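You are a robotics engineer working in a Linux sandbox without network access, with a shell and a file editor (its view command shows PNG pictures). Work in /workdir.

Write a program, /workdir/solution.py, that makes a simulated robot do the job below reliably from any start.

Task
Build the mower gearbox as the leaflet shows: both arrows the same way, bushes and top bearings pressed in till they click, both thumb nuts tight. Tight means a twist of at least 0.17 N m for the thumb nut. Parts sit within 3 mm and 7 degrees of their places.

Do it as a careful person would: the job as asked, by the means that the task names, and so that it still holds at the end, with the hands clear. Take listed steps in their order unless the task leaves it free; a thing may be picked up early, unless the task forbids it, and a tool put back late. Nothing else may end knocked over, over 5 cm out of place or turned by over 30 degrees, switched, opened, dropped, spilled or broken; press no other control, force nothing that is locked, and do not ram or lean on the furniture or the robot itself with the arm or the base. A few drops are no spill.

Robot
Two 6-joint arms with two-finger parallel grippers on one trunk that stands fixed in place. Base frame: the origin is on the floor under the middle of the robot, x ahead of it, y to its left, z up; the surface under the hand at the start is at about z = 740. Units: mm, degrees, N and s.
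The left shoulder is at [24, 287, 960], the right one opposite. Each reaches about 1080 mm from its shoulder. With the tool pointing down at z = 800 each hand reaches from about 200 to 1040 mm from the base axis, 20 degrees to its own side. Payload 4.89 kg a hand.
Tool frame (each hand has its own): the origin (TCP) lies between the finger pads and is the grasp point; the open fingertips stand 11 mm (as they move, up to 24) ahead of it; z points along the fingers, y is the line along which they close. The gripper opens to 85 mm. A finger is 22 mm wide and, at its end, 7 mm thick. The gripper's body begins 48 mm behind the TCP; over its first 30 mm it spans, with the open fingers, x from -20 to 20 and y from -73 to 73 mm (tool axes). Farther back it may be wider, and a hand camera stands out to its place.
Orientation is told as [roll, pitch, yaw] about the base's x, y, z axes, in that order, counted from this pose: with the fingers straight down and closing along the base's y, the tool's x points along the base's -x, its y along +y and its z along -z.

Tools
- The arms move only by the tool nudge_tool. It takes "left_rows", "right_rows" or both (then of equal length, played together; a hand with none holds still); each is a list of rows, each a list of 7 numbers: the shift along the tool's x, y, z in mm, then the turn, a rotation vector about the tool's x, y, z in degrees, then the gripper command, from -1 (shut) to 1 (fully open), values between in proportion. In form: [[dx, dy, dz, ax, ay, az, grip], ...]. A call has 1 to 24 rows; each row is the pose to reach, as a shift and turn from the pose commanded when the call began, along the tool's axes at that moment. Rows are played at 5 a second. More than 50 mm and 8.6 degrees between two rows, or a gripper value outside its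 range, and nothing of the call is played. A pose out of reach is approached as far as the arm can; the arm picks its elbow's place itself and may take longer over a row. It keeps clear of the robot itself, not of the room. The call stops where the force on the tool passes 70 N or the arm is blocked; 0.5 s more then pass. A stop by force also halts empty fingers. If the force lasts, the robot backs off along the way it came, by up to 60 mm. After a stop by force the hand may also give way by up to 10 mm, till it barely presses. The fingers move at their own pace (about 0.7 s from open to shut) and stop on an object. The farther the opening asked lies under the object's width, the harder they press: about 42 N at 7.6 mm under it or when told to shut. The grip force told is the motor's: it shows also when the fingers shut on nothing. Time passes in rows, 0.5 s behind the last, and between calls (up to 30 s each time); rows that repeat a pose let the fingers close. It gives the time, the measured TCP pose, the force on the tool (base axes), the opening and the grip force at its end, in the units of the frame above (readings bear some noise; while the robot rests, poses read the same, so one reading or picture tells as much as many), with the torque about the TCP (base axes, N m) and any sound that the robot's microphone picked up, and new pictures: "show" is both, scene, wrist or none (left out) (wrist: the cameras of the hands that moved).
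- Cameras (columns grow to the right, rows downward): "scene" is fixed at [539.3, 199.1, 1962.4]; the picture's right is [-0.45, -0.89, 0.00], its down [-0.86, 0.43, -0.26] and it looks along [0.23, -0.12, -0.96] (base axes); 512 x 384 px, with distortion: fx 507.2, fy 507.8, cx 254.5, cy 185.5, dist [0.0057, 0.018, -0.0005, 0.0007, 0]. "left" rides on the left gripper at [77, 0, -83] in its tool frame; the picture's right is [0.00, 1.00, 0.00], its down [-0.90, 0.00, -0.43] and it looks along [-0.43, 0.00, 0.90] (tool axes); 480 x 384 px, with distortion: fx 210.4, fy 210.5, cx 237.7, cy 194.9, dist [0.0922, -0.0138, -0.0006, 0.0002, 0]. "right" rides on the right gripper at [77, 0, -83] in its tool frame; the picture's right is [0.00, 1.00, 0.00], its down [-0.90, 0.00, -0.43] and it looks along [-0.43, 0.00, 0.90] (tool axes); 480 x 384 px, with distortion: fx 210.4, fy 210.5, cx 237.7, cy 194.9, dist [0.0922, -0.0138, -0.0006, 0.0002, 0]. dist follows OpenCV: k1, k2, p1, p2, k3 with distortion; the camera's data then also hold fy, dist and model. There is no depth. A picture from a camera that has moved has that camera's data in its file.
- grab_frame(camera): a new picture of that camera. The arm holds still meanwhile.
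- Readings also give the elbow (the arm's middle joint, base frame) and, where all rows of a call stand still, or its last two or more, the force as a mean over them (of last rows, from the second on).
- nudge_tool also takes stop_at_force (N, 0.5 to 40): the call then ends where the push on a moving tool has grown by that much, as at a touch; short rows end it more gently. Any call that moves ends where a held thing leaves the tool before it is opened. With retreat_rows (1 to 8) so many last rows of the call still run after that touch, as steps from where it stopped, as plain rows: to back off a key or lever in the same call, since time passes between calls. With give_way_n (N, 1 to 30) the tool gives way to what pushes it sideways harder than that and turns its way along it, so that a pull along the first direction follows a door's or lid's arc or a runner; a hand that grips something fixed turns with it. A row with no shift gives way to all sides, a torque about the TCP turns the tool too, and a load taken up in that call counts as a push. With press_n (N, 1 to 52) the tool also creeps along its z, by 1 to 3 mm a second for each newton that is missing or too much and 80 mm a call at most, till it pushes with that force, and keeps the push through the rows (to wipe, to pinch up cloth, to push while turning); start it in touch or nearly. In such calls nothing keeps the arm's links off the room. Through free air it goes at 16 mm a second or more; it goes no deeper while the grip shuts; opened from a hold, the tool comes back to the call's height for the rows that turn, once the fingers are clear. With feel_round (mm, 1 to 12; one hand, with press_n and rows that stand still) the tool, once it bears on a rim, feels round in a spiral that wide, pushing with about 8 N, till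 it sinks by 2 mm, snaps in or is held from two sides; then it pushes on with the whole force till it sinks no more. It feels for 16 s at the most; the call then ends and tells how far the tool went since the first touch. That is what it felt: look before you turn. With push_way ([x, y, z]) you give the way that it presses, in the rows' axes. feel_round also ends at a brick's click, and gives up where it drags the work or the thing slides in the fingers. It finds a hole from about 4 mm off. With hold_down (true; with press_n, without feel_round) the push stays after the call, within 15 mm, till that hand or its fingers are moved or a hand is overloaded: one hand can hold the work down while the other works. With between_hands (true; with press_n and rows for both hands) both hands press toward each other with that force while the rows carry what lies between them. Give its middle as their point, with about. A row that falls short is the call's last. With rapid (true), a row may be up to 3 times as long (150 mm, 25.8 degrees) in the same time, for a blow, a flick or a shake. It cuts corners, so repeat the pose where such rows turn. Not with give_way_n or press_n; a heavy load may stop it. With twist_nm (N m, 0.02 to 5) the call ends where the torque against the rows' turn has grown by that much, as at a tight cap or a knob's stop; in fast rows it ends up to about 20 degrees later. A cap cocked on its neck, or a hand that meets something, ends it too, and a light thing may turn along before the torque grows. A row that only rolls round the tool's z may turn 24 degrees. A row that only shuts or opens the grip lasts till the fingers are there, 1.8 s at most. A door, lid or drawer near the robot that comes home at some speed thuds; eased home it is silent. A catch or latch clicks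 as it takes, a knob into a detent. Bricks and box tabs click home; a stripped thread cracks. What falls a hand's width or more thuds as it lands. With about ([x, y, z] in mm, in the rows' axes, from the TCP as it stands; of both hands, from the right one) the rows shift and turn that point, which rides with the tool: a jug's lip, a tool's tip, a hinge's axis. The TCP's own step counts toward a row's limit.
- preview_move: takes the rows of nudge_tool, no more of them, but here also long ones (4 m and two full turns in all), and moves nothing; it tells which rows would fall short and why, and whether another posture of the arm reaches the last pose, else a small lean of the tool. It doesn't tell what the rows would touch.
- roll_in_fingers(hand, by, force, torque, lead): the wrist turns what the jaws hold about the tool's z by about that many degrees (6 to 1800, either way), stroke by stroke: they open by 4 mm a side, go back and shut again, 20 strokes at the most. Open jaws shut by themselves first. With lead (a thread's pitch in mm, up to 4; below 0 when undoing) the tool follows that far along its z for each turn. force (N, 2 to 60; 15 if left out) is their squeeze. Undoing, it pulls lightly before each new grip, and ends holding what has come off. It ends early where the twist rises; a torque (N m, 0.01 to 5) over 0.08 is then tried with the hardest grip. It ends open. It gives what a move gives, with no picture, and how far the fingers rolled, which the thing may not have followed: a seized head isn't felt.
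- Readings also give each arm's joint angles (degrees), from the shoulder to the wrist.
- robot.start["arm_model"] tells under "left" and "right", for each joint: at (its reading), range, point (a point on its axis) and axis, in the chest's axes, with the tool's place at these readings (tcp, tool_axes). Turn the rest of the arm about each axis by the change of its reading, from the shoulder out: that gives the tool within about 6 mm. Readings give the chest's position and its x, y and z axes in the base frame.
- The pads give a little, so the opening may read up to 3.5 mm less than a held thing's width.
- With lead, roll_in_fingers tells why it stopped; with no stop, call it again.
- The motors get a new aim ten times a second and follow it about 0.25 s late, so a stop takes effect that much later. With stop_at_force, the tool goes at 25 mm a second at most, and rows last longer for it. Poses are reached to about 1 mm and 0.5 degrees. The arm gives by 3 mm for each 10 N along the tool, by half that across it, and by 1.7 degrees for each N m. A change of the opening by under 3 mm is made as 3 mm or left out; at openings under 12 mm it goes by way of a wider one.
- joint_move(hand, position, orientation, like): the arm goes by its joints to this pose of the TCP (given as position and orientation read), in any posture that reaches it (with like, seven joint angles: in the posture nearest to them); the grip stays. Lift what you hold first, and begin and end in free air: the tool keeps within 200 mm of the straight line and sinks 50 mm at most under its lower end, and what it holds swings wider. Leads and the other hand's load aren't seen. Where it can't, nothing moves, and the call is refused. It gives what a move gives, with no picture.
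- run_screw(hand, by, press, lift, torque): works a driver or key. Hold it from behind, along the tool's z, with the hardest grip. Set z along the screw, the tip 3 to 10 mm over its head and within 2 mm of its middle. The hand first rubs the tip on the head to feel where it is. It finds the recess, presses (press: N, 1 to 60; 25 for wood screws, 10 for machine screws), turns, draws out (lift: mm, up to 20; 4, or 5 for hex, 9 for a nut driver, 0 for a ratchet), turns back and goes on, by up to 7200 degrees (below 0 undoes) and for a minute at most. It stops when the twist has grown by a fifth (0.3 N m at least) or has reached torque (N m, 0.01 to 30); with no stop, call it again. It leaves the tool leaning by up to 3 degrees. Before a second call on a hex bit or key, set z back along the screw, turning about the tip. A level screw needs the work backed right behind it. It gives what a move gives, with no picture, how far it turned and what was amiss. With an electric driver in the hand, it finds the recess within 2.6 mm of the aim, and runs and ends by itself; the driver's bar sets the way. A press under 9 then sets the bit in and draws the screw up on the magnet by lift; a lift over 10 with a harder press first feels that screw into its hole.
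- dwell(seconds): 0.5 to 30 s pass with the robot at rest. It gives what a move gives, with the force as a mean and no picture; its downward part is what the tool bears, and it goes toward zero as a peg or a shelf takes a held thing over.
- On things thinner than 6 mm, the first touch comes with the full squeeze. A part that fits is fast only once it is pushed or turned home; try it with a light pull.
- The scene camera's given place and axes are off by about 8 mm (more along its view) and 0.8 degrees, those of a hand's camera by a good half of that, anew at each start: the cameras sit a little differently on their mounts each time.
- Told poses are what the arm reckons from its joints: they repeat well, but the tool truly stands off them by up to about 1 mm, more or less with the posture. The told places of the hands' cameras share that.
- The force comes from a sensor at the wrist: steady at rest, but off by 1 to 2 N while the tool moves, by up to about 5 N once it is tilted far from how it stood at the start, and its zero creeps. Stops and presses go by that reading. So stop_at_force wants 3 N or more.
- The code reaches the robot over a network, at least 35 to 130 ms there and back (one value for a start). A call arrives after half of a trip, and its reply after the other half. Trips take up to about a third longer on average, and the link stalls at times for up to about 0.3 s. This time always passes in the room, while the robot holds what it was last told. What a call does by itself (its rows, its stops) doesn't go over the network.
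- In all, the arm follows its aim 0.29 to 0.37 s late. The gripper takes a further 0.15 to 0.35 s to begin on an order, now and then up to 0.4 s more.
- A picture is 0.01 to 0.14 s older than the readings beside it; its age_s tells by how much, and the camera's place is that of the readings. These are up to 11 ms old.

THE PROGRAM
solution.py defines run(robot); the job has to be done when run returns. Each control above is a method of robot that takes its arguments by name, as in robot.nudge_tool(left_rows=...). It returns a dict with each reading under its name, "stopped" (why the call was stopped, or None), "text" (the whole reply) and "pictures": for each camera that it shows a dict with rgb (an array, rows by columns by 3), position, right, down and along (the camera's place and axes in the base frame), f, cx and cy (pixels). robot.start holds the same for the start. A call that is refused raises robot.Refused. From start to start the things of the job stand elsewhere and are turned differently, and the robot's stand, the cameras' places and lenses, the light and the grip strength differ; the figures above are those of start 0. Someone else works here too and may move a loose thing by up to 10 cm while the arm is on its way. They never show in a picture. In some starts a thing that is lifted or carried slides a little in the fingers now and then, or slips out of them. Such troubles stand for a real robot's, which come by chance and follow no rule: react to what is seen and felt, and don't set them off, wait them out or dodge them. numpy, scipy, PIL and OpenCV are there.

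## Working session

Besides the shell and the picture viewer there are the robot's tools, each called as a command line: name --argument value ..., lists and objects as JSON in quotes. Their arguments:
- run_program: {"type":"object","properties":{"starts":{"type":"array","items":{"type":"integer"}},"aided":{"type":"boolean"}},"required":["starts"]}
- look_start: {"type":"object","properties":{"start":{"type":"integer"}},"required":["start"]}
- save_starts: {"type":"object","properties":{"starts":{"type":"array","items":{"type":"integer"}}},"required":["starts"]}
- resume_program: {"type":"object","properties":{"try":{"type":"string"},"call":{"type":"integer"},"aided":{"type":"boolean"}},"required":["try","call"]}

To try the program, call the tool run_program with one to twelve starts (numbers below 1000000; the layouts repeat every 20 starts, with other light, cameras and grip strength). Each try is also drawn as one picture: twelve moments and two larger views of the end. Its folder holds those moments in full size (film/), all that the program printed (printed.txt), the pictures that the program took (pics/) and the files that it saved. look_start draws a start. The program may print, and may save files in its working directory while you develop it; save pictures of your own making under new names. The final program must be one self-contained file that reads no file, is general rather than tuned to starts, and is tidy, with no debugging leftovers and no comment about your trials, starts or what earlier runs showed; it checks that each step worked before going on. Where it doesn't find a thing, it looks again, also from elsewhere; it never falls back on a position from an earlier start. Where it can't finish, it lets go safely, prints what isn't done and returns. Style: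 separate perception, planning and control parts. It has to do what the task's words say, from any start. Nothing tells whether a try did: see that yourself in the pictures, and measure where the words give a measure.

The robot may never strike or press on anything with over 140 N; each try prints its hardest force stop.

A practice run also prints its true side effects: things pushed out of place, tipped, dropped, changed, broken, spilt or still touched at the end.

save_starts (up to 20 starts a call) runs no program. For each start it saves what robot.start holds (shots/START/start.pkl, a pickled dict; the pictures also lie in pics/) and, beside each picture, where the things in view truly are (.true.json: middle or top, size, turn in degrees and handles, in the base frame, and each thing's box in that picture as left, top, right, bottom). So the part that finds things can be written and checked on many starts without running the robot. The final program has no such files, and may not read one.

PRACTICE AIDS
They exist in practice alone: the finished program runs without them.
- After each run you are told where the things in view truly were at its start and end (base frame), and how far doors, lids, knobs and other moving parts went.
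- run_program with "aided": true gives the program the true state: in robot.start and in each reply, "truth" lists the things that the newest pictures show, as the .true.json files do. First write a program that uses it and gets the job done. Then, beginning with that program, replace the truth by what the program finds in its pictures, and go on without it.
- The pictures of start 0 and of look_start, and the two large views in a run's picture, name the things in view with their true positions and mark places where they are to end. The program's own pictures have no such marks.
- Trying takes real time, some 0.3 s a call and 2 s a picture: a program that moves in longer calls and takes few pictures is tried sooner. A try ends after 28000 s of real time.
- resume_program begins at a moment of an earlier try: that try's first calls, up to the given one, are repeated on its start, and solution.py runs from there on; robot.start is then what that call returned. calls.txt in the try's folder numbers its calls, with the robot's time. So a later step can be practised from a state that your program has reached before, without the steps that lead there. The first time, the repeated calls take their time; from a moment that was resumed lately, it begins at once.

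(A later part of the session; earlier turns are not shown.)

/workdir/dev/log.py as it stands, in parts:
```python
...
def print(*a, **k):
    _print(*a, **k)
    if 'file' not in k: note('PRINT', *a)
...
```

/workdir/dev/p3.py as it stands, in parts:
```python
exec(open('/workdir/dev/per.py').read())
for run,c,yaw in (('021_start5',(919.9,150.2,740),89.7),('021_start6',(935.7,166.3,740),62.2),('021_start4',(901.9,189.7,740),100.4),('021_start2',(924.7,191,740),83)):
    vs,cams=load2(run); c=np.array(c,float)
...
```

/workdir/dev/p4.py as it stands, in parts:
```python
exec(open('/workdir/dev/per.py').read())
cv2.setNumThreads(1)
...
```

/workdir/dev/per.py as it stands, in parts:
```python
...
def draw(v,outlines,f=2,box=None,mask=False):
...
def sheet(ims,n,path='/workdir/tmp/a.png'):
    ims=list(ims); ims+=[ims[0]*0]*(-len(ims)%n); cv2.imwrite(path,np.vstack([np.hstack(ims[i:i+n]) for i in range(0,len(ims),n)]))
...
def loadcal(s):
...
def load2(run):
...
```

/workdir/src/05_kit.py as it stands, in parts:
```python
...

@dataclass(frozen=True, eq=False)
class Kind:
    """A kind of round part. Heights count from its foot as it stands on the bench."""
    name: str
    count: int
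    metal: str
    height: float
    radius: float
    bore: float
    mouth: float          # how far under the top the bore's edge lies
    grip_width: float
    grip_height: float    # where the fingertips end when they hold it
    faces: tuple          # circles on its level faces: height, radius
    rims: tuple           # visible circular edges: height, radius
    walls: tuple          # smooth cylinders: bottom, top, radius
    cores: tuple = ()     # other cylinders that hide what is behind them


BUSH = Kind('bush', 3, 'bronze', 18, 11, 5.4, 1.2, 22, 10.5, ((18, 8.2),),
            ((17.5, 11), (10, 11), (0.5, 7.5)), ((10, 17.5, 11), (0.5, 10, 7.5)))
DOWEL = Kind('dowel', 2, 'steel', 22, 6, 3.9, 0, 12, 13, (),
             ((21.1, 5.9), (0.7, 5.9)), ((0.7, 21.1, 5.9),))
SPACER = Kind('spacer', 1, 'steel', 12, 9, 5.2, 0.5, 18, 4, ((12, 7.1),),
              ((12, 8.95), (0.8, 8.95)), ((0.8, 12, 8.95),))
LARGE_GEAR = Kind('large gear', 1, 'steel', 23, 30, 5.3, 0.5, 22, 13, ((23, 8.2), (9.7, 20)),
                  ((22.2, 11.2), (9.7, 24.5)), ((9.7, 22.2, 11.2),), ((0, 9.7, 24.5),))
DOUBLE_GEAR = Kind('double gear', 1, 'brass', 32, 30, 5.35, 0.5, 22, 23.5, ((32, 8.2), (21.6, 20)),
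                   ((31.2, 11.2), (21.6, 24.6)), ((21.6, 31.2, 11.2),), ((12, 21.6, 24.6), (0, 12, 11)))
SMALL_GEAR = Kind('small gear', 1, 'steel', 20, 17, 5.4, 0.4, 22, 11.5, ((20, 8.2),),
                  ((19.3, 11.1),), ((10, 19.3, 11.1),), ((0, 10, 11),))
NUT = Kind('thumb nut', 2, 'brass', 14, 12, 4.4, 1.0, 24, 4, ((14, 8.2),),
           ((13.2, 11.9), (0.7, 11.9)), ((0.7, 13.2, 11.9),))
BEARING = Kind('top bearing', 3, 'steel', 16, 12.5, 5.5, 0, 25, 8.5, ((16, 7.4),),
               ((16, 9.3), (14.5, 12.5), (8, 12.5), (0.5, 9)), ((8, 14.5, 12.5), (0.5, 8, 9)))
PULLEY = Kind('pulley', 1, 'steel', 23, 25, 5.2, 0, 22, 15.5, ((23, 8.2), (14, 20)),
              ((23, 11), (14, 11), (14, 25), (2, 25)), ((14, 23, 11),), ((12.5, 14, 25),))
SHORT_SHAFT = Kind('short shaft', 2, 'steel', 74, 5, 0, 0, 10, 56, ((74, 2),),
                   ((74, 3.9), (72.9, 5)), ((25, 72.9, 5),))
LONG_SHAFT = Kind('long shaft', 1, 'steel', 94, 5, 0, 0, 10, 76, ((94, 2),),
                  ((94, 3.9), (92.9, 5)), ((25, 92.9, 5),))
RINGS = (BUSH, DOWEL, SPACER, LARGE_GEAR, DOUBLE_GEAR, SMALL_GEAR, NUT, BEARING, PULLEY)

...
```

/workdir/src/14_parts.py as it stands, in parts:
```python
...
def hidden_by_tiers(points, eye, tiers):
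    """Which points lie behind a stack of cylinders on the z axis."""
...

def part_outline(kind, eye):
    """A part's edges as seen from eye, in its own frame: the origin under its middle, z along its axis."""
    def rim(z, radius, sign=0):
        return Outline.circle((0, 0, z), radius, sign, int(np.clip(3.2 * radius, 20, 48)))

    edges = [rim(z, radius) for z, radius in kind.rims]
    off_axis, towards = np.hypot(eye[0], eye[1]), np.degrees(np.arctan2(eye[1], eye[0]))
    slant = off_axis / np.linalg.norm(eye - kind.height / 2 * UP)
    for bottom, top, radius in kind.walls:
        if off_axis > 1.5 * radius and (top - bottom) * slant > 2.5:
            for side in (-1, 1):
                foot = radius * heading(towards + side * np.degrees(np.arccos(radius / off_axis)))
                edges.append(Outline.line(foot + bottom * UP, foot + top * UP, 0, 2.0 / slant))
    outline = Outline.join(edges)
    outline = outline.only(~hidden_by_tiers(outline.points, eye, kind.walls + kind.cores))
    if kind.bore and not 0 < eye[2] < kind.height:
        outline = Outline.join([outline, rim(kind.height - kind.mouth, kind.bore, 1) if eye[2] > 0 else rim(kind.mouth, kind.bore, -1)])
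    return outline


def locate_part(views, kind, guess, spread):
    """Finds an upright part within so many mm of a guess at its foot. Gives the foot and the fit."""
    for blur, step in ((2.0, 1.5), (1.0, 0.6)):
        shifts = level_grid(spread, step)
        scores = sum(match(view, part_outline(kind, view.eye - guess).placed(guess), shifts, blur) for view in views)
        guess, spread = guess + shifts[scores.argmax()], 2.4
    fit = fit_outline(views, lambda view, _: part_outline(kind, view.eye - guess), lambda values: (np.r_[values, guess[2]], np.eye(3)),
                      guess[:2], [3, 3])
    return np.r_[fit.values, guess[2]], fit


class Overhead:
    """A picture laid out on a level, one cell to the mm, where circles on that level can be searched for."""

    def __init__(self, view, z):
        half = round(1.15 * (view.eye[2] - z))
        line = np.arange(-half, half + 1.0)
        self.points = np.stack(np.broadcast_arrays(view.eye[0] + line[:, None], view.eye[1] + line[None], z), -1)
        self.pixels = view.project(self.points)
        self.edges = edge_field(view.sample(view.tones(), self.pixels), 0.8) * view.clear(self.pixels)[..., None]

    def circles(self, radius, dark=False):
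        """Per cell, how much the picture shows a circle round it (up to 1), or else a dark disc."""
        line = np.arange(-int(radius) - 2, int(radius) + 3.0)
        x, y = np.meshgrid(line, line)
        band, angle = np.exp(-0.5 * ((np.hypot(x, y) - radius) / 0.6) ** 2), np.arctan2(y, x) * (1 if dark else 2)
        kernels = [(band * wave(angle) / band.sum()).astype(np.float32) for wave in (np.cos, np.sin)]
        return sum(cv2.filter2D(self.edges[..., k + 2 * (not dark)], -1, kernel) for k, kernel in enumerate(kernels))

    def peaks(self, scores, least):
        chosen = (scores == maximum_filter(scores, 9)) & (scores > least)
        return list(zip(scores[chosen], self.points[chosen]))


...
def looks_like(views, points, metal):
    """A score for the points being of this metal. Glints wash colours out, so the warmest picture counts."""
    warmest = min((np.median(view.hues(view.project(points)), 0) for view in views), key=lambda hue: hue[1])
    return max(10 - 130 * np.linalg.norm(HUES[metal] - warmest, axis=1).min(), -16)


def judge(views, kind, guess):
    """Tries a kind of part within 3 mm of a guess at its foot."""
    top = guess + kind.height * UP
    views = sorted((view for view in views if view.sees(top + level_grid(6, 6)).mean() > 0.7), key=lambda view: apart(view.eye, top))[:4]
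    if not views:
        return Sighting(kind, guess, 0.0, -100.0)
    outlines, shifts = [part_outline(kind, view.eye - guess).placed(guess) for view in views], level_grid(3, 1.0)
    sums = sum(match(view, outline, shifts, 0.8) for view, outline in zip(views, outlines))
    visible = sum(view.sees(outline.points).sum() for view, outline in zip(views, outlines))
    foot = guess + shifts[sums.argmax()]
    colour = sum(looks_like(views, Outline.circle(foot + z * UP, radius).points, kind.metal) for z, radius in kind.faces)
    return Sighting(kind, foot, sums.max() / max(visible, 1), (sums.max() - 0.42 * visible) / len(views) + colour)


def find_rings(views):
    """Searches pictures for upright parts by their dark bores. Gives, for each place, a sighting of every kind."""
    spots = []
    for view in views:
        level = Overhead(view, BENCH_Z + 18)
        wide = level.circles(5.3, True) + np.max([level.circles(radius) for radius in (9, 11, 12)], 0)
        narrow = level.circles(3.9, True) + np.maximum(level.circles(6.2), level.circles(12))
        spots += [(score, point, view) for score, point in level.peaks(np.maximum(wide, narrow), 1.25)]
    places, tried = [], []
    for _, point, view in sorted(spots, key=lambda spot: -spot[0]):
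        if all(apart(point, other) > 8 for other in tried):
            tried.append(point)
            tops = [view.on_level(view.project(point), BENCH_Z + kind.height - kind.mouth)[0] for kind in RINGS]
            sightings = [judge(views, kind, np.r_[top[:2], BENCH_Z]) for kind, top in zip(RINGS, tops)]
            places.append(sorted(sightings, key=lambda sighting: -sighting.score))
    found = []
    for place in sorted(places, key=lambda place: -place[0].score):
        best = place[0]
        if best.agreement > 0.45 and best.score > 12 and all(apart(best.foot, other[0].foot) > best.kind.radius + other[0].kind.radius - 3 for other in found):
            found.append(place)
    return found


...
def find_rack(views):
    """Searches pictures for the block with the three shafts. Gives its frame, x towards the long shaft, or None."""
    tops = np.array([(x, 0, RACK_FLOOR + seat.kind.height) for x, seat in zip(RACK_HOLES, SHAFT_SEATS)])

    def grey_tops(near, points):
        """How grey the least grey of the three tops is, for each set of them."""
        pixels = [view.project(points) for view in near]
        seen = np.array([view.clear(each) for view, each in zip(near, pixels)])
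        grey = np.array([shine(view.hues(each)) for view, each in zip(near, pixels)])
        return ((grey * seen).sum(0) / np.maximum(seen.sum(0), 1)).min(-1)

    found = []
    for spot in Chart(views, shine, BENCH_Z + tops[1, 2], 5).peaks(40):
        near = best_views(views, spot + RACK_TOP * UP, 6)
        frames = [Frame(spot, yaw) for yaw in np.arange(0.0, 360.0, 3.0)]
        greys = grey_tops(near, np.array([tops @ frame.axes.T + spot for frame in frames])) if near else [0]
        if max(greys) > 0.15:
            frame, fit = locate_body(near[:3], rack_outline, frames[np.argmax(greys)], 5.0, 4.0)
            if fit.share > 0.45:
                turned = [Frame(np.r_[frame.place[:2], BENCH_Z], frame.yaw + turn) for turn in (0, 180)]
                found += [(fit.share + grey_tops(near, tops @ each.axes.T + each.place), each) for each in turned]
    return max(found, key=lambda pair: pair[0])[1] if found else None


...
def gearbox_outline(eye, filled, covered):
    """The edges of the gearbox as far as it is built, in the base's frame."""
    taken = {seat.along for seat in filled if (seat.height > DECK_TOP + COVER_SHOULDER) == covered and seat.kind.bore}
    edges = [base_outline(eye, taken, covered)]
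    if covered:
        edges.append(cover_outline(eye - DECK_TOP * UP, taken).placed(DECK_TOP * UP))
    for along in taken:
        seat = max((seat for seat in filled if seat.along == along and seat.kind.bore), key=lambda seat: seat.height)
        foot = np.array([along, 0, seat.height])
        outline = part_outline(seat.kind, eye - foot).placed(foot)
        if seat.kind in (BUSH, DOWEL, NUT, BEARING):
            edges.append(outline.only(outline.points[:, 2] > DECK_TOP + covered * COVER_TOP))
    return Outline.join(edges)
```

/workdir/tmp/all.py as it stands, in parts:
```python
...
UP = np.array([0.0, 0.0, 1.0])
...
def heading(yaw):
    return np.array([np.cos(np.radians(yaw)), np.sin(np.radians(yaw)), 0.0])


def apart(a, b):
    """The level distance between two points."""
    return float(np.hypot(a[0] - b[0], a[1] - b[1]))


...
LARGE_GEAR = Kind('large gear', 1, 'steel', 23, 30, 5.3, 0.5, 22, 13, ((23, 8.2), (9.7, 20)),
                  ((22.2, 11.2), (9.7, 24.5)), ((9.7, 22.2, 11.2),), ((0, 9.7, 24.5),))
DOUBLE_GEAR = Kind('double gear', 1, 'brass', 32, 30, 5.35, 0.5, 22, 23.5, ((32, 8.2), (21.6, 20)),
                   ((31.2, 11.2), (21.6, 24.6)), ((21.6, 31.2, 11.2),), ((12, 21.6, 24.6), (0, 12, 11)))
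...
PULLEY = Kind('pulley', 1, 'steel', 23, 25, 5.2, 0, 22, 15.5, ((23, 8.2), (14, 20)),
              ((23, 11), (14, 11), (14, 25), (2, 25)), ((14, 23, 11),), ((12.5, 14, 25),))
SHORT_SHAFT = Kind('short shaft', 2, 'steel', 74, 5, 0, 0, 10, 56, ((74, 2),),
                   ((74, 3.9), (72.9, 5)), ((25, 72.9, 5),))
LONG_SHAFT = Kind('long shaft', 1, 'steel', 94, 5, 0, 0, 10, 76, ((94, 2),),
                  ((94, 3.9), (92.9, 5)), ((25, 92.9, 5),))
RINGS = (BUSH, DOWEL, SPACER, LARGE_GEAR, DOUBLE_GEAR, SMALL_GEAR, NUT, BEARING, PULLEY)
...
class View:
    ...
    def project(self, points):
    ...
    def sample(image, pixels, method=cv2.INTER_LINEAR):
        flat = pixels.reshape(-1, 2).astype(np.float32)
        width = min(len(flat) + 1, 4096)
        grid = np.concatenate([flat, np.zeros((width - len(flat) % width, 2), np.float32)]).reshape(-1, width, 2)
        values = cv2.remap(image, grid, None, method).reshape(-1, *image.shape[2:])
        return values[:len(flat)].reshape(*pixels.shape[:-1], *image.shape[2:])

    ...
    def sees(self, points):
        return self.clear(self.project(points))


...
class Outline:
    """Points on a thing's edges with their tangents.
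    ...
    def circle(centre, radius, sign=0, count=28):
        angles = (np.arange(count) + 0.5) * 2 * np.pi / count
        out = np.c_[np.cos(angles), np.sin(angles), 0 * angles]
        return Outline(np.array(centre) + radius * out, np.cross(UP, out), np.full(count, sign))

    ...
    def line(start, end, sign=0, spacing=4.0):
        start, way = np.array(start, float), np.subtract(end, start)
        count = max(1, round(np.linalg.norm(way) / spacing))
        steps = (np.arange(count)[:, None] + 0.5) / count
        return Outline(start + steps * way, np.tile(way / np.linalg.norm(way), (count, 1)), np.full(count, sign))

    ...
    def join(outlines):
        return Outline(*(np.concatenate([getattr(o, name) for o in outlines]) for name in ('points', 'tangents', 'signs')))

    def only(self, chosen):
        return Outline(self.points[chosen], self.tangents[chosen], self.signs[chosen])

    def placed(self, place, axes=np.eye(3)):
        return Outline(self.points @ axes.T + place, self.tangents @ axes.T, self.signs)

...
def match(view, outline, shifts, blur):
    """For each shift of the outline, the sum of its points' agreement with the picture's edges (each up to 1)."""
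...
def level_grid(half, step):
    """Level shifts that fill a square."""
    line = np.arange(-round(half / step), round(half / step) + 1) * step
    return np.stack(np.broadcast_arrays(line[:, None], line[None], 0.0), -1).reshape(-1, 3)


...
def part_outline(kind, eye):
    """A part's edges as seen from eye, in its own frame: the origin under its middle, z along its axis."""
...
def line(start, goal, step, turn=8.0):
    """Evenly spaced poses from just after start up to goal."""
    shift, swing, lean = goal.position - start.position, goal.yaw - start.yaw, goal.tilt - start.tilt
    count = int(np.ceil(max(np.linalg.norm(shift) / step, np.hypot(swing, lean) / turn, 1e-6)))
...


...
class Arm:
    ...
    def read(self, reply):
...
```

```bash
cd /workdir && sed -i 's/5).peaks(40)/5).peaks(12)/; s/            if fit.share > 0.45:\n                turned/XX/' src/14_parts.py && python3 - <<'E'
p='/workdir/src/14_parts.py'; s=open(p).read()
s=s.replace('if fit.share > 0.45:\n                turned','if fit.share > 0.6:\n                turned'); open(p,'w').write(s)
exec(open('/workdir/dev/per.py').read())
vs,cams,base,th=loadcal('21'); S=[t for t in th if 'shaft' in t['name']]; print(S, base)
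c=np.array(S[0]['centre'],float)
print([ (round(apart(v.eye,c)),v.sees(c+level_grid(30,15)).mean()) for v in sorted(vs,key=lambda v:apart(v.eye,c))[:6]])
sheet([draw(v,[],1) for v in sorted(vs,key=lambda v:apart(v.eye,c))[:6]],3)
E
```

```text
[{'name': 'long shaft', 'centre': [1012.0, 208.0, 793.0], 'size': [10.0, 10.0, 94.0], 'yaw': -68.0, 'tilt': 0, 'foot_top_z': [746.0, 840.0], 'box': [219, 320, 224, 349]}, {'name': 'short shaft', 'centre': [1027.0, 171.0, 783.0], 'size': [10.0, 10.0, 74.0], 'yaw': -68.0, 'tilt': 0, 'foot_top_z': [746.0, 820.0], 'box': [205, 325, 211, 345]}, {'name': 'short shaft', 'centre': [1042.0, 134.0, 783.0], 'size': [10.0, 10.0, 74.0], 'yaw': -68.0, 'tilt': 0, 'foot_top_z': [746.0, 820.0], 'box': [192, 328, 198, 343]}] Frame(place=array([816.16, -31.77, 739.35]), yaw=np.float64(92.61931345249835))
[(122, np.float64(1.0)), (216, np.float64(0.36)), (218, np.float64(0.16)), (227, np.float64(0.0)), (245, np.float64(0.04)), (248, np.float64(0.0))]
```

```bash
cd /workdir && cat > dev/p5.py <<'E'
exec(open('/workdir/dev/per.py').read())
import re
KINDS={k.name:k for k in RINGS+(SHORT_SHAFT,LONG_SHAFT)}
ims=[]
for run,pick in (('021_start2',None),('021_start6',None)):
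    vs,cams=load2(run)
    for l in open(f'/workdir/runs/{run}/notes.txt'):
        m=re.match(r'\[(\d+) \d+\]\s+locate ([a-z ]+) \[(.*?)\]',l)
        if m:
            v=[v for v in vs if v.call==int(m[1])][0]; k=KINDS[m[2]]; f=np.array(m[3].split(),float)
            if k in (LARGE_GEAR,DOUBLE_GEAR,PULLEY): continue
            o=part_outline(k,v.eye-f).placed(f)
            ims.append(draw(v,[o],4,(f+k.height*UP,25)))
sheet(ims[:32],8)
E
python3 dev/p5.py
```

```text
(no output)
```

View /workdir/tmp/a.png

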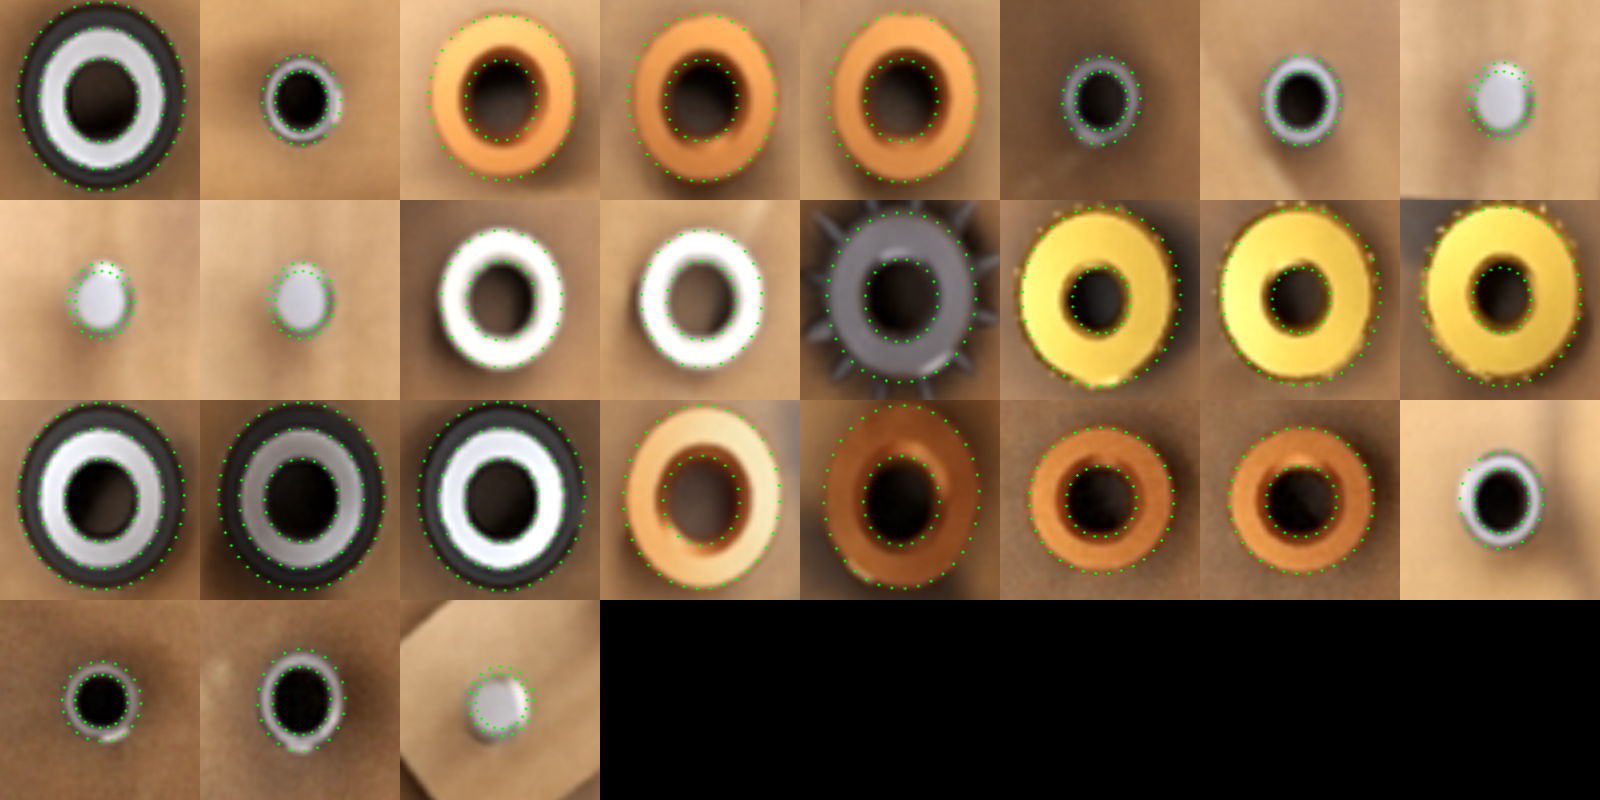

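```bash
cd /workdir && cat > dev/p6.py <<'E'
exec(open('/workdir/dev/per.py').read())
import re
KINDS={k.name:k for k in RINGS+(SHORT_SHAFT,LONG_SHAFT)}
rs=np.arange(2,14.01,.1); an=np.arange(0,360,5.); out=np.array([heading(a) for a in an])
res={}
for run in ('021_start2','021_start6','021_start4','021_start5'):
    vs,cams=load2(run)
    for l in open(f'/workdir/runs/{run}/notes.txt'):
        m=re.match(r'\[(\d+) \d+\]\s+locate ([a-z ]+) \[(.*?)\]',l)
        if m and not (run[-1] in '45' and int(m[1])>210):
            v=[v for v in vs if v.call==int(m[1])][0]; k=KINDS[m[2]]; f=np.array(m[3].split(),float)
            im=v.rgb.astype(np.float32); best=None
            for sh in level_grid(1.0,.1):
                P=v.sample(im,v.project(f+sh+k.height*UP+rs[:,None,None]*out),cv2.INTER_CUBIC).mean(1)
                g=gaussian_filter1d(P,2,axis=0,order=1)*10; e=(g**2).sum()
                if best is None or e>best[0]: best=(e,sh,g)
            g=best[2]; s=np.sqrt((g**2).mean(1)); pk=[(round(rs[i],1),int(s[i]*np.sign(g[i].mean()))) for i in range(1,len(rs)-1) if s[i]>s[i-1] and s[i]>s[i+1] and s[i]>9]
            res.setdefault(k.name,[]).append(f'{best[1][:2]} {pk}')
for k,v in res.items():
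    print(k)
    for l in v[:8]: print('   ',l.replace('np.float64',''))
E
python3 dev/p6.py
```

```text
top bearing
    [0. 0.] [((5.6), 176), ((7.9), 11), ((9.1), -171), ((11.4), -25), ((12.4), 65)]
    [0. 0.] [((4.2), -13), ((5.6), 176), ((9.1), -159), ((11.3), -26), ((12.4), 71)]
    [ 0.  -0.1] [((5.6), 114), ((7.9), 13), ((9.1), -120), ((11.3), -12), ((12.3), 52)]
    [0. 0.] [((4.2), -10), ((5.6), 207), ((7.9), 9), ((9.1), -193), ((10.4), 9), ((11.4), -35), ((12.4), 49)]
dowel
    [0.1 0. ] [((4.0), 142), ((5.3), -70), ((6.2), 24)]
    [0. 0.] [((3.8), 81), ((5.5), -47)]
    [0.1 0. ] [((3.8), 129), ((5.4), -75), ((6.4), 17)]
    [0. 0.] [((3.9), 155), ((5.3), -77), ((6.2), 20)]
    [0. 0.] [((3.9), 104), ((5.4), -44)]
    [0. 0.] [((4.0), 143), ((5.4), -84)]
bush
    [-0.4  0.3] [((5.0), 36), ((6.7), 87), ((10.6), -50), ((11.6), 13)]
    [-0.4  0.3] [((5.0), 40), ((6.6), 64), ((10.5), -42)]
    [-0.5  0.2] [((5.0), 33), ((6.7), 71), ((10.6), -46)]
    [-0.3  0. ] [((5.1), 43), ((6.7), 97), ((10.6), -85), ((11.7), 9)]
    [-0.1  0. ] [((5.1), 51), ((6.6), 15), ((10.9), -26)]
    [0.  0.3] [((5.1), 54), ((6.8), 57), ((10.6), -57)]
    [0.  0.1] [((5.1), 61), ((6.8), 50), ((10.7), -58)]
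    [0.1 0.1] [((5.2), 48), ((6.0), -21), ((6.8), 132), ((7.7), -14), ((9.8), 15), ((10.6), -123), ((11.4), 26)]
long shaft
    [ 0.  -0.6] [((4.0), -47), ((5.3), 13)]
    [-0.3  0.7] [((4.1), -44)]
short shaft
    [ 0.  -0.2] [((3.7), -53)]
    [ 0.  -0.2] [((3.8), -50), ((5.1), 15)]
spacer
    [0. 0.] [((4.9), 125), ((9.0), -124)]
    [0. 0.] [((3.4), -9), ((5.0), 113), ((8.9), -106), ((10.8), 12)]
large gear
    [ 0.2 -0.1] [((5.7), 72), ((10.2), -49), ((11.3), 28)]
    [0. 0.] [((5.3), 53), ((6.1), 119), ((7.0), -10), ((9.3), 11), ((10.2), -129), ((11.1), 85)]
double gear
    [0.  0.2] [((5.5), 66), ((10.1), -34), ((11.6), 16)]
    [ 0.1 -0.1] [((5.5), 85), ((10.1), -58), ((11.3), 32)]
small gear
    [0.2 0.2] [((5.5), 53), ((10.6), -42), ((13.6), 9)]
thumb nut
    [-0.6  0.5] [((4.3), 83), ((5.3), 94), ((11.1), -107)]
    [-0.3  0.8] [((5.2), 107), ((11.1), -113)]
    [0.  0.9] [((4.2), 70), ((5.3), 97), ((11.1), -99)]
    [0.6 0.7] [((3.4), -12), ((4.2), 78), ((5.3), 152), ((6.2), -19), ((10.1), 19), ((11.0), -150), ((11.8), 30), ((12.4), -13)]
pulley
    [0. 0.] [((5.2), 165), ((11.0), -37)]
    [0. 0.] [((5.2), 176), ((11.0), -32)]
```

```bash
cd /workdir && python3 - <<'E'
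p='src/05_kit.py'; s=open(p).read()
a=s.index('@dataclass(frozen=True, eq=False)\nclass Kind'); b=s.index('RINGS = (')
s=s[:a]+'''@dataclass(frozen=True, eq=False)
class Kind:
    """A kind of round part. Heights count from its foot as it stands upright."""
    name: str
    count: int
    metal: str
    tiers: tuple          # its shape as a stack of cylinders: bottom, top, radius
    face: tuple           # the inner and outer radius of its top face
    bore: tuple           # the bore's radius, and how far under the top it begins
    grip_height: float    # where the fingertips end when they hold it
    rests: tuple          # the tilts at which it can lie still
    rims: tuple           # circular edges seen from above: height, radius
    lower_rims: tuple = ()
    cores: tuple = ()     # what is solid of its toothed or grooved tiers: bottom, top, radius

    @property
    def height(self):
        return self.tiers[-1][1]

    @property
    def radius(self):
        return max(radius for _, _, radius in self.tiers)

    @property
    def walls(self):
        """The tiers that are smooth cylinders."""
        return tuple(tier for tier in self.tiers if not any(tier[0] <= core[0] < tier[1] for core in self.cores))

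    @property
    def alike_both_ways(self):
        return len(self.tiers) == 1

    def depth(self, tilt):
        """How far its middle lies over its lowest point when it is so tilted."""
        cos, sin, _ = heading(tilt)
        return max(radius * abs(sin) + (self.height / 2 - z) * cos for bottom, top, radius in self.tiers for z in (bottom, top))


BUSH = Kind('bush', 3, 'bronze', ((0, 10, 7.5), (10, 18, 11)), (6.7, 10.6), (5.4, 1.2), 10.5, (0, 70, 90, 180),
            ((17.5, 11), (10, 11), (0.5, 7.5)))
DOWEL = Kind('dowel', 2, 'steel', ((0, 22, 6),), (3.9, 5.4), (3.9, 0), 13, (0, 90), ((21.1, 5.9), (0.7, 5.9)))
SPACER = Kind('spacer', 1, 'steel', ((0, 12, 9),), (5.0, 9.0), (5.2, 0.5), 4, (0, 90), ((12, 8.95), (0.8, 8.95)))
LARGE_GEAR = Kind('large gear', 1, 'steel', ((0, 9.7, 30), (9.7, 23, 11.1)), (5.8, 10.2), (5.3, 0.5), 13, (0, 90, 145, 180),
                  ((22.2, 11.2), (9.7, 24.5)), ((0, 24.5),), ((0, 9.7, 24.5),))
DOUBLE_GEAR = Kind('double gear', 1, 'brass', ((0, 12, 17), (12, 21.6, 30), (21.6, 32, 11.1)), (5.5, 10.1), (5.35, 0.5), 23.5, (0, 43, 90, 151, 180),
                   ((31.2, 11.2), (21.6, 24.6)), ((12, 24.6), (0, 11)), ((12, 21.6, 24.6), (0, 12, 11)))
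SMALL_GEAR = Kind('small gear', 1, 'steel', ((0, 10, 17), (10, 20, 11.1)), (5.5, 10.5), (5.4, 0.4), 11.5, (0, 90, 120, 180),
                  ((19.3, 11.1),), ((0, 11),), ((0, 10, 11),))
NUT = Kind('thumb nut', 2, 'brass', ((0, 14, 11.9),), (5.3, 11.1), (4.4, 1.0), 4, (0, 90), ((13.2, 11.9), (0.7, 11.9)))
BEARING = Kind('top bearing', 3, 'steel', ((0, 8, 9), (8, 16, 12.4)), (5.6, 9.1), (5.5, 0), 8.5, (0, 66, 90, 180),
               ((16, 9.3), (14.5, 12.5), (8, 12.5), (0.5, 9)))
PULLEY = Kind('pulley', 1, 'steel', ((0, 14, 25), (14, 23, 11)), (5.2, 11.0), (5.2, 0), 15.5, (0, 90, 147, 180),
              ((23, 11), (14, 11), (14, 25), (2, 25)), (), ((12.5, 14, 25), (0, 2, 25), (2, 12.5, 19)))
SHORT_SHAFT = Kind('short shaft', 2, 'steel', ((0, 74, 5),), (0, 3.9), (), 56, (0, 58, 68, 90), ((74, 3.9), (1.1, 5)))
LONG_SHAFT = Kind('long shaft', 1, 'steel', ((0, 94, 5),), (0, 3.9), (), 76, (0, 58, 72, 90), ((94, 3.9), (1.1, 5)))
SHAFTS = (LONG_SHAFT, SHORT_SHAFT)
'''+s[b:]
open(p,'w').write(s)

p='src/14_parts.py'; s=open(p).read()
a=s.index('def part_outline'); b=s.index('class Overhead')
s=s[:a]+'''def part_outline(kind, eye):
    """A part's edges as seen from eye, in its own frame: the origin at its foot, z along its axis."""
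    def rim(z, radius, sign=0):
        return Outline.circle((0, 0, z), radius, sign, int(np.clip(3.2 * radius, 20, 48)))

    edges = [rim(z, radius) for z, radius in kind.rims + kind.lower_rims * bool(eye[2] < kind.height)]
    off_axis, towards = np.hypot(eye[0], eye[1]), np.degrees(np.arctan2(eye[1], eye[0]))
    slant = off_axis / np.linalg.norm(eye - kind.height / 2 * UP)
    for bottom, top, radius in kind.walls:
        if off_axis > 1.5 * radius and (top - bottom) * slant > 2.5:
            for side in (-1, 1):
                foot = radius * heading(towards + side * np.degrees(np.arccos(radius / off_axis)))
                edges.append(Outline.line(foot + (bottom + 0.5) * UP, foot + (top - 0.5) * UP, 0, 2.0 / slant))
    outline = Outline.join(edges)
    solids = [(bottom + 0.5, top - 0.8, radius - 0.1) for bottom, top, radius in kind.walls] + list(kind.cores)
    outline = outline.only(~hidden_by_tiers(outline.points, eye, solids))
    if kind.bore and not -0.3 * off_axis < eye[2] < kind.height + 0.3 * off_axis:
        radius, mouth = kind.bore
        outline = Outline.join([outline, rim(kind.height - mouth, radius, 1) if eye[2] > 0 else rim(mouth, radius, -1)])
    return outline


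def face_outline(kind):
    """The edges of a part's top face, which are its sharpest ones."""
    return Outline.join([Outline.circle((0, 0, kind.height), radius, sign) for radius, sign in zip(kind.face, (1, 0)) if radius])


def locate_part(view, kind, guess, spread):
    """Finds an upright part within so many mm of a guess at its foot. Gives the foot, or None."""
    face = face_outline(kind)
    for blur, step in ((1.5, 1.0), (0.8, 0.4)):
        shifts = level_grid(spread, step)
        guess, spread = guess + shifts[match(view, face.placed(guess), shifts, blur).argmax()], 1.6
    fit = fit_outline([view], lambda *_: face, lambda values: (np.r_[values, guess[2]], np.eye(3)), guess[:2], [3, 3], (1.25, 1.0))
    foot = np.r_[fit.values, guess[2]]
    return foot if fit.share > 0.55 and match(view, face.placed(foot), np.zeros((1, 3)), 0.8)[0] > 0.4 * len(face.points) else None


'''+s[b:]
s=s.replace("    colour = sum(looks_like(views, Outline.circle(foot + z * UP, radius).points, kind.metal) for z, radius in kind.faces)\n",
"    colour = sum(looks_like(views, Outline.circle(foot + z * UP, radius).points, kind.metal) for z, radius in level_faces(kind))\n")
s=s.replace('''def judge(''','''def level_faces(kind):
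    """Circles on those upper faces of a part that are wide enough to show its colour: height, radius."""
    top = [(kind.height, np.mean(kind.face))] * (kind is not DOWEL)
    return top + [(z, 20) for _, z, radius in kind.tiers if radius >= 25]


def judge(''')
s=s.replace("BENCH_Z + kind.height - kind.mouth)","BENCH_Z + kind.height - kind.bore[1])")
a=s.index("        foot = np.array([along, 0, seat.height])"); b=s.index("    return Outline.join(edges)",a)
s=s[:a]+'''        if seat.kind in (BUSH, DOWEL, NUT, BEARING):
            edges.append(face_outline(seat.kind).placed(np.array([along, 0, seat.height])))
'''+s[b:]
open(p,'w').write(s)
E
cat dev/f4.py; cat > dev/p5.py <<'E'
exec(open('/workdir/dev/per.py').read())
import re
KINDS={k.name:k for k in RINGS+(SHORT_SHAFT,LONG_SHAFT)}
_f=fit_outline
def fit_outline(*a):
    global FIT; FIT=_f(*a); return FIT
rng=np.random.default_rng(0)
for run in sys.argv[1:]:
    vs,cams=load2(run)
    for l in open(f'/workdir/runs/{run}/notes.txt'):
        m=re.match(r'\[(\d+) \d+\]\s+locate ([a-z ]+) \[(.*?)\]',l)
        if m:
            v=[v for v in vs if v.call==int(m[1])][0]; k=KINDS[m[2]]; f=np.array(m[3].split(),float)
            r=locate_part(v,k,f+[3,-2,0],8); fit=FIT; g=np.r_[fit.values,f[2]]; fo=face_outline(k)
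            neg=[]
            for a in (0,90,180,270):
                r2=locate_part(v,k,f+40*heading(a),8); neg.append((r2 is not None, round(FIT.share,2), round(match(v,fo.placed(np.r_[FIT.values,f[2]]),np.zeros((1,3)),.8)[0]/len(fo.points),2)))
            print(m[1],k.name,r is not None,(g-f)[:2],round(fit.share,2),round(match(v,fo.placed(g),np.zeros((1,3)),.8)[0]/len(fo.points),2),'neg',max(neg,key=lambda n:(n[0],n[2])))
E
python3 dev/p5.py 021_start2 021_start6 021_start4 021_start5 | sed 's/np.float64//g'
```

```text
exec(open('/workdir/dev/per.py').read())
import collections
DEBUG=1
NAMES={'bronze bush':BUSH,'hollow dowel':DOWEL,'gear spacer':SPACER,'large gear':LARGE_GEAR,'double gear':DOUBLE_GEAR,'small gear':SMALL_GEAR,'top bearing':BEARING,'belt pulley':PULLEY,'thumb nut':NUT}
for s in sys.argv[1:]:
    vs,cams,base,th=loadcal(s); t0=time.time()
    vs=[v for v in vs if v.tag=='survey']
    F=find_rings(vs); t1=time.time()
    c=collections.Counter(p[0].kind for p in F); I=identify(F,[k for k in RINGS for _ in range(k.count)]); print('  ident',len(I),[(i.kind.name,round(i.score)) for i in I if not any(i is p[0] for p in F)])
    bad=[(k.name,c[k]) for k in RINGS if c[k]!=k.count]
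    errs=[]
    for t in th:
        if t['name'] in NAMES:
            p=min(F,key=lambda p:apart(p[0].foot,t['centre']))[0]
            errs.append(apart(p.foot,t['centre']))
            if p.kind is not NAMES[t['name']] or errs[-1]>3: print('  MISS',t['name'],t['centre'],p.kind.name,p.foot)
    print(s,len(F),bad,'err',round(max(errs),1),'low',[(p[0].kind.name,round(p[0].agreement,2),round(p[0].score)) for p in F[-3:]],'margin',sorted((round(p[0].score-p[1].score),p[0].kind.name,p[1].kind.name) for p in F)[:2],round(t1-t0,1))
    r=find_rack(vs); L=[t for t in th if t['name']=='long shaft'][0]
    print('    rack err',r and round(apart(r.point(40),L['centre']),1),round(time.time()-t1,1),'leaflet',find_leaflet(vs,base))
94 top bearing True [ 0.01 -0.03] 1.0 0.99 neg (False, (0.05), (0.08))
106 dowel True [ 0.05 -0.02] 0.93 0.89 neg (False, (0.05), (0.22))
131 bush True [-0.38  0.33] 0.98 0.9 neg (False, (0.09), (0.15))
155 bush True [-0.35  0.41] 0.89 0.84 neg (False, (0.0), (0.07))
181 bush True [-0.49  0.25] 0.96 0.9 neg (False, (0.0), (0.11))
203 dowel True [0.01 0.03] 0.93 0.92 neg (False, (0.2), (0.4))
219 dowel True [0.09 0.03] 1.0 0.95 neg (False, (0.18), (0.18))
232 long shaft False [-0.14 -0.91] 0.46 0.78 neg (True, (0.57), (0.74))
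245 short shaft False [ 0.16 -1.14] 0.54 0.72 neg (False, (0.43), (0.51))
258 short shaft False [-0.04 -0.29] 0.46 0.77 neg (False, (0.36), (0.31))
271 spacer True [-0.01 -0.01] 1.0 0.99 neg (False, (0.18), (0.14))
287 spacer True [ 0.01 -0.  ] 1.0 0.98 neg (False, (0.45), (0.95))
302 large gear True [0.18 0.01] 0.91 0.89 neg (False, (0.14), (0.3))
315 double gear True [0.01 0.26] 0.96 0.88 neg (False, (0.34), (0.33))
326 double gear True [ 0.13 -0.02] 0.88 0.93 neg (False, (0.07), (0.14))
340 small gear True [0.05 0.24] 0.73 0.94 neg (False, (0.09), (0.18))
397 thumb nut True [-0.63  0.61] 0.96 0.95 neg (False, (0.17), (0.18))
406 thumb nut True [-0.32  0.84] 0.88 0.95 neg (False, (0.14), (0.18))
425 thumb nut True [0.04 0.91] 0.86 0.97 neg (False, (0.11), (0.21))
444 top bearing True [-0.05  0.  ] 1.0 0.99 neg (False, (0.02), (0.11))
471 top bearing True [-0.04 -0.05] 1.0 0.99 neg (False, (0.0), (0.1))
493 top bearing True [-0.   -0.03] 1.0 0.99 neg (False, (0.0), (0.11))
518 pulley True [ 0.02 -0.02] 0.86 0.72 neg (False, (0.18), (0.28))
94 pulley True [0.02 0.  ] 0.98 0.77 neg (False, (0.38), (0.27))
117 bush True [-0.27 -0.02] 0.96 0.93 neg (False, (0.11), (0.12))
142 bush True [-0.03  0.07] 0.66 0.6 neg (False, (0.05), (0.12))
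164 bush True [0.02 0.26] 0.98 0.94 neg (False, (0.28), (0.17))
169 bush True [-0.01  0.09] 0.91 0.84 neg (False, (0.26), (0.16))
193 dowel True [0.05 0.03] 0.93 0.9 neg (False, (0.0), (0.08))
208 dowel True [0.06 0.03] 0.93 0.87 neg (True, (0.57), (0.53))
219 dowel True [ 0.01 -0.02] 0.95 0.93 neg (False, (0.3), (0.21))
233 long shaft False [-0.5  0.5] 0.5 0.74 neg (False, (0.25), (0.21))
94 large gear True [ 0.03 -0.05] 0.79 0.97 neg (False, (0.09), (0.21))
106 thumb nut True [0.65 0.66] 1.0 0.97 neg (False, (0.25), (0.08))
129 bush True [0.07 0.1 ] 1.0 0.98 neg (False, (0.23), (0.31))
139 bush True [-0.27 -0.08] 1.0 0.96 neg (False, (0.12), (0.1))
166 bush True [-0.08  0.05] 0.98 0.87 neg (False, (0.23), (0.18))
246 bush False [1.38 0.37] 0.41 0.68 neg (False, (0.42), (0.19))
253 bush False [1.1  1.31] 0.43 0.69 neg (False, (0.38), (0.13))
260 bush False [1.07 0.71] 0.46 0.61 neg (False, (0.16), (0.12))
267 bush False [0.97 0.86] 0.5 0.62 neg (False, (0.47), (0.18))
274 bush True [1.21 0.66] 0.55 0.62 neg (False, (0.2), (0.12))
281 bush False [1.05 0.33] 0.54 0.59 neg (False, (0.35), (0.11))
288 bush False [0.94 1.06] 0.52 0.65 neg (False, (0.23), (0.1))
295 bush False [1.06 0.85] 0.46 0.64 neg (False, (0.23), (0.13))
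153 bush True [-0.36  0.4 ] 0.98 0.9 neg (False, (0.18), (0.18))
176 bush True [0.29 0.01] 0.98 0.95 neg (False, (0.04), (0.18))
203 bush True [-0.34  0.23] 1.0 0.95 neg (False, (0.09), (0.19))
217 bush False [ 2.59 -2.24] 0.21 0.49 neg (False, (0.12), (0.13))
227 bush False [ 2.5  -3.49] 0.27 0.53 neg (False, (0.18), (0.18))
237 bush False [ 3.43 -1.72] 0.32 0.47 neg (False, (0.14), (0.14))
245 bush False [ 2.44 -4.23] 0.2 0.29 neg (False, (0.07), (0.33))
255 bush False [ 1.27 -3.13] 0.23 0.49 neg (False, (0.07), (0.17))
265 bush False [ 2.62 -2.77] 0.3 0.48 neg (False, (0.12), (0.15))
273 bush False [-1.44 -4.83] 0.14 0.27 neg (False, (0.07), (0.33))
```

```bash
cd /workdir && sed -i 's/fit.share > 0.55 and match(view, face.placed(foot), np.zeros((1, 3)), 0.8)\[0\] > 0.4 \*/fit.share > 0.35 and match(view, face.placed(foot), np.zeros((1, 3)), 0.8)[0] > 0.5 */' src/14_parts.py && sed -i '/r=find_rack/,$d' dev/f4.py && (OMP_NUM_THREADS=1 python3 dev/f4.py 21 22 23 24 25 26 > tmp/o1 & OMP_NUM_THREADS=1 python3 dev/f4.py 29 30 32 33 36 39 > tmp/o2; wait; cat tmp/o1 tmp/o2 | sed 's/np.float64//g' | cut -c1-250)
```

```text
  ident 15 [('thumb nut', 18)]
21 15 [('thumb nut', 1), ('top bearing', 4)] err 0.9 low [('top bearing', (0.64), 26), ('dowel', (0.83), 26), ('dowel', (0.74), 19)] margin [(8, 'top bearing', 'thumb nut'), (17, 'small gear', 'dowel')] 5.7
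  ident 15 []
22 15 [] err 2.0 low [('small gear', (0.78), 27), ('dowel', (0.83), 24), ('double gear', (0.55), 18)] margin [(11, 'small gear', 'dowel'), (16, 'double gear', 'thumb nut')] 5.3
  ident 15 []
23 15 [] err 1.7 low [('dowel', (0.85), 26), ('dowel', (0.76), 20), ('double gear', (0.52), 19)] margin [(14, 'small gear', 'top bearing'), (15, 'bush', 'top bearing')] 5.7
  ident 15 []
24 15 [] err 1.8 low [('double gear', (0.55), 29), ('dowel', (0.82), 24), ('dowel', (0.73), 18)] margin [(16, 'bush', 'dowel'), (16, 'small gear', 'top bearing')] 5.7
  ident 15 [('thumb nut', 19)]
25 15 [('thumb nut', 1), ('top bearing', 4)] err 2.5 low [('dowel', (0.82), 25), ('double gear', (0.58), 24), ('dowel', (0.77), 21)] margin [(8, 'large gear', 'top bearing'), (10, 'top bearing', 'bush')] 5.0
  ident 15 []
26 15 [] err 1.8 low [('double gear', (0.59), 23), ('dowel', (0.78), 22), ('dowel', (0.76), 20)] margin [(18, 'small gear', 'top bearing'), (19, 'large gear', 'pulley')] 5.9
  ident 15 []
29 15 [] err 1.5 low [('small gear', (0.79), 30), ('dowel', (0.79), 23), ('dowel', (0.8), 23)] margin [(13, 'large gear', 'small gear'), (16, 'bush', 'top bearing')] 5.4
  ident 15 [('small gear', 28)]
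  MISS small gear [726.0, 564.0, 750.0] spacer [727.24 564.35 740.  ]
30 16 [('spacer', 2)] err 2.0 low [('small gear', (0.78), 26), ('dowel', (0.79), 23), ('dowel', (0.79), 21)] margin [(1, 'spacer', 'small gear'), (6, 'small gear', 'top bearing')] 5.1
  ident 15 []
32 15 [] err 1.6 low [('small gear', (0.77), 27), ('dowel', (0.82), 25), ('dowel', (0.81), 25)] margin [(13, 'bush', 'dowel'), (13, 'small gear', 'top bearing')] 5.4
  ident 15 []
33 15 [] err 2.3 low [('double gear', (0.57), 26), ('dowel', (0.77), 21), ('dowel', (0.78), 21)] margin [(15, 'large gear', 'pulley'), (16, 'small gear', 'top bearing')] 5.6
  ident 15 []
36 15 [] err 1.9 low [('bush', (0.64), 27), ('dowel', (0.76), 20), ('dowel', (0.73), 18)] margin [(3, 'large gear', 'top bearing'), (11, 'dowel', 'bush')] 5.4
  ident 15 []
39 15 [] err 1.6 low [('small gear', (0.77), 29), ('dowel', (0.86), 27), ('dowel', (0.84), 25)] margin [(15, 'large gear', 'pulley'), (19, 'bush', 'top bearing')] 5.2
```

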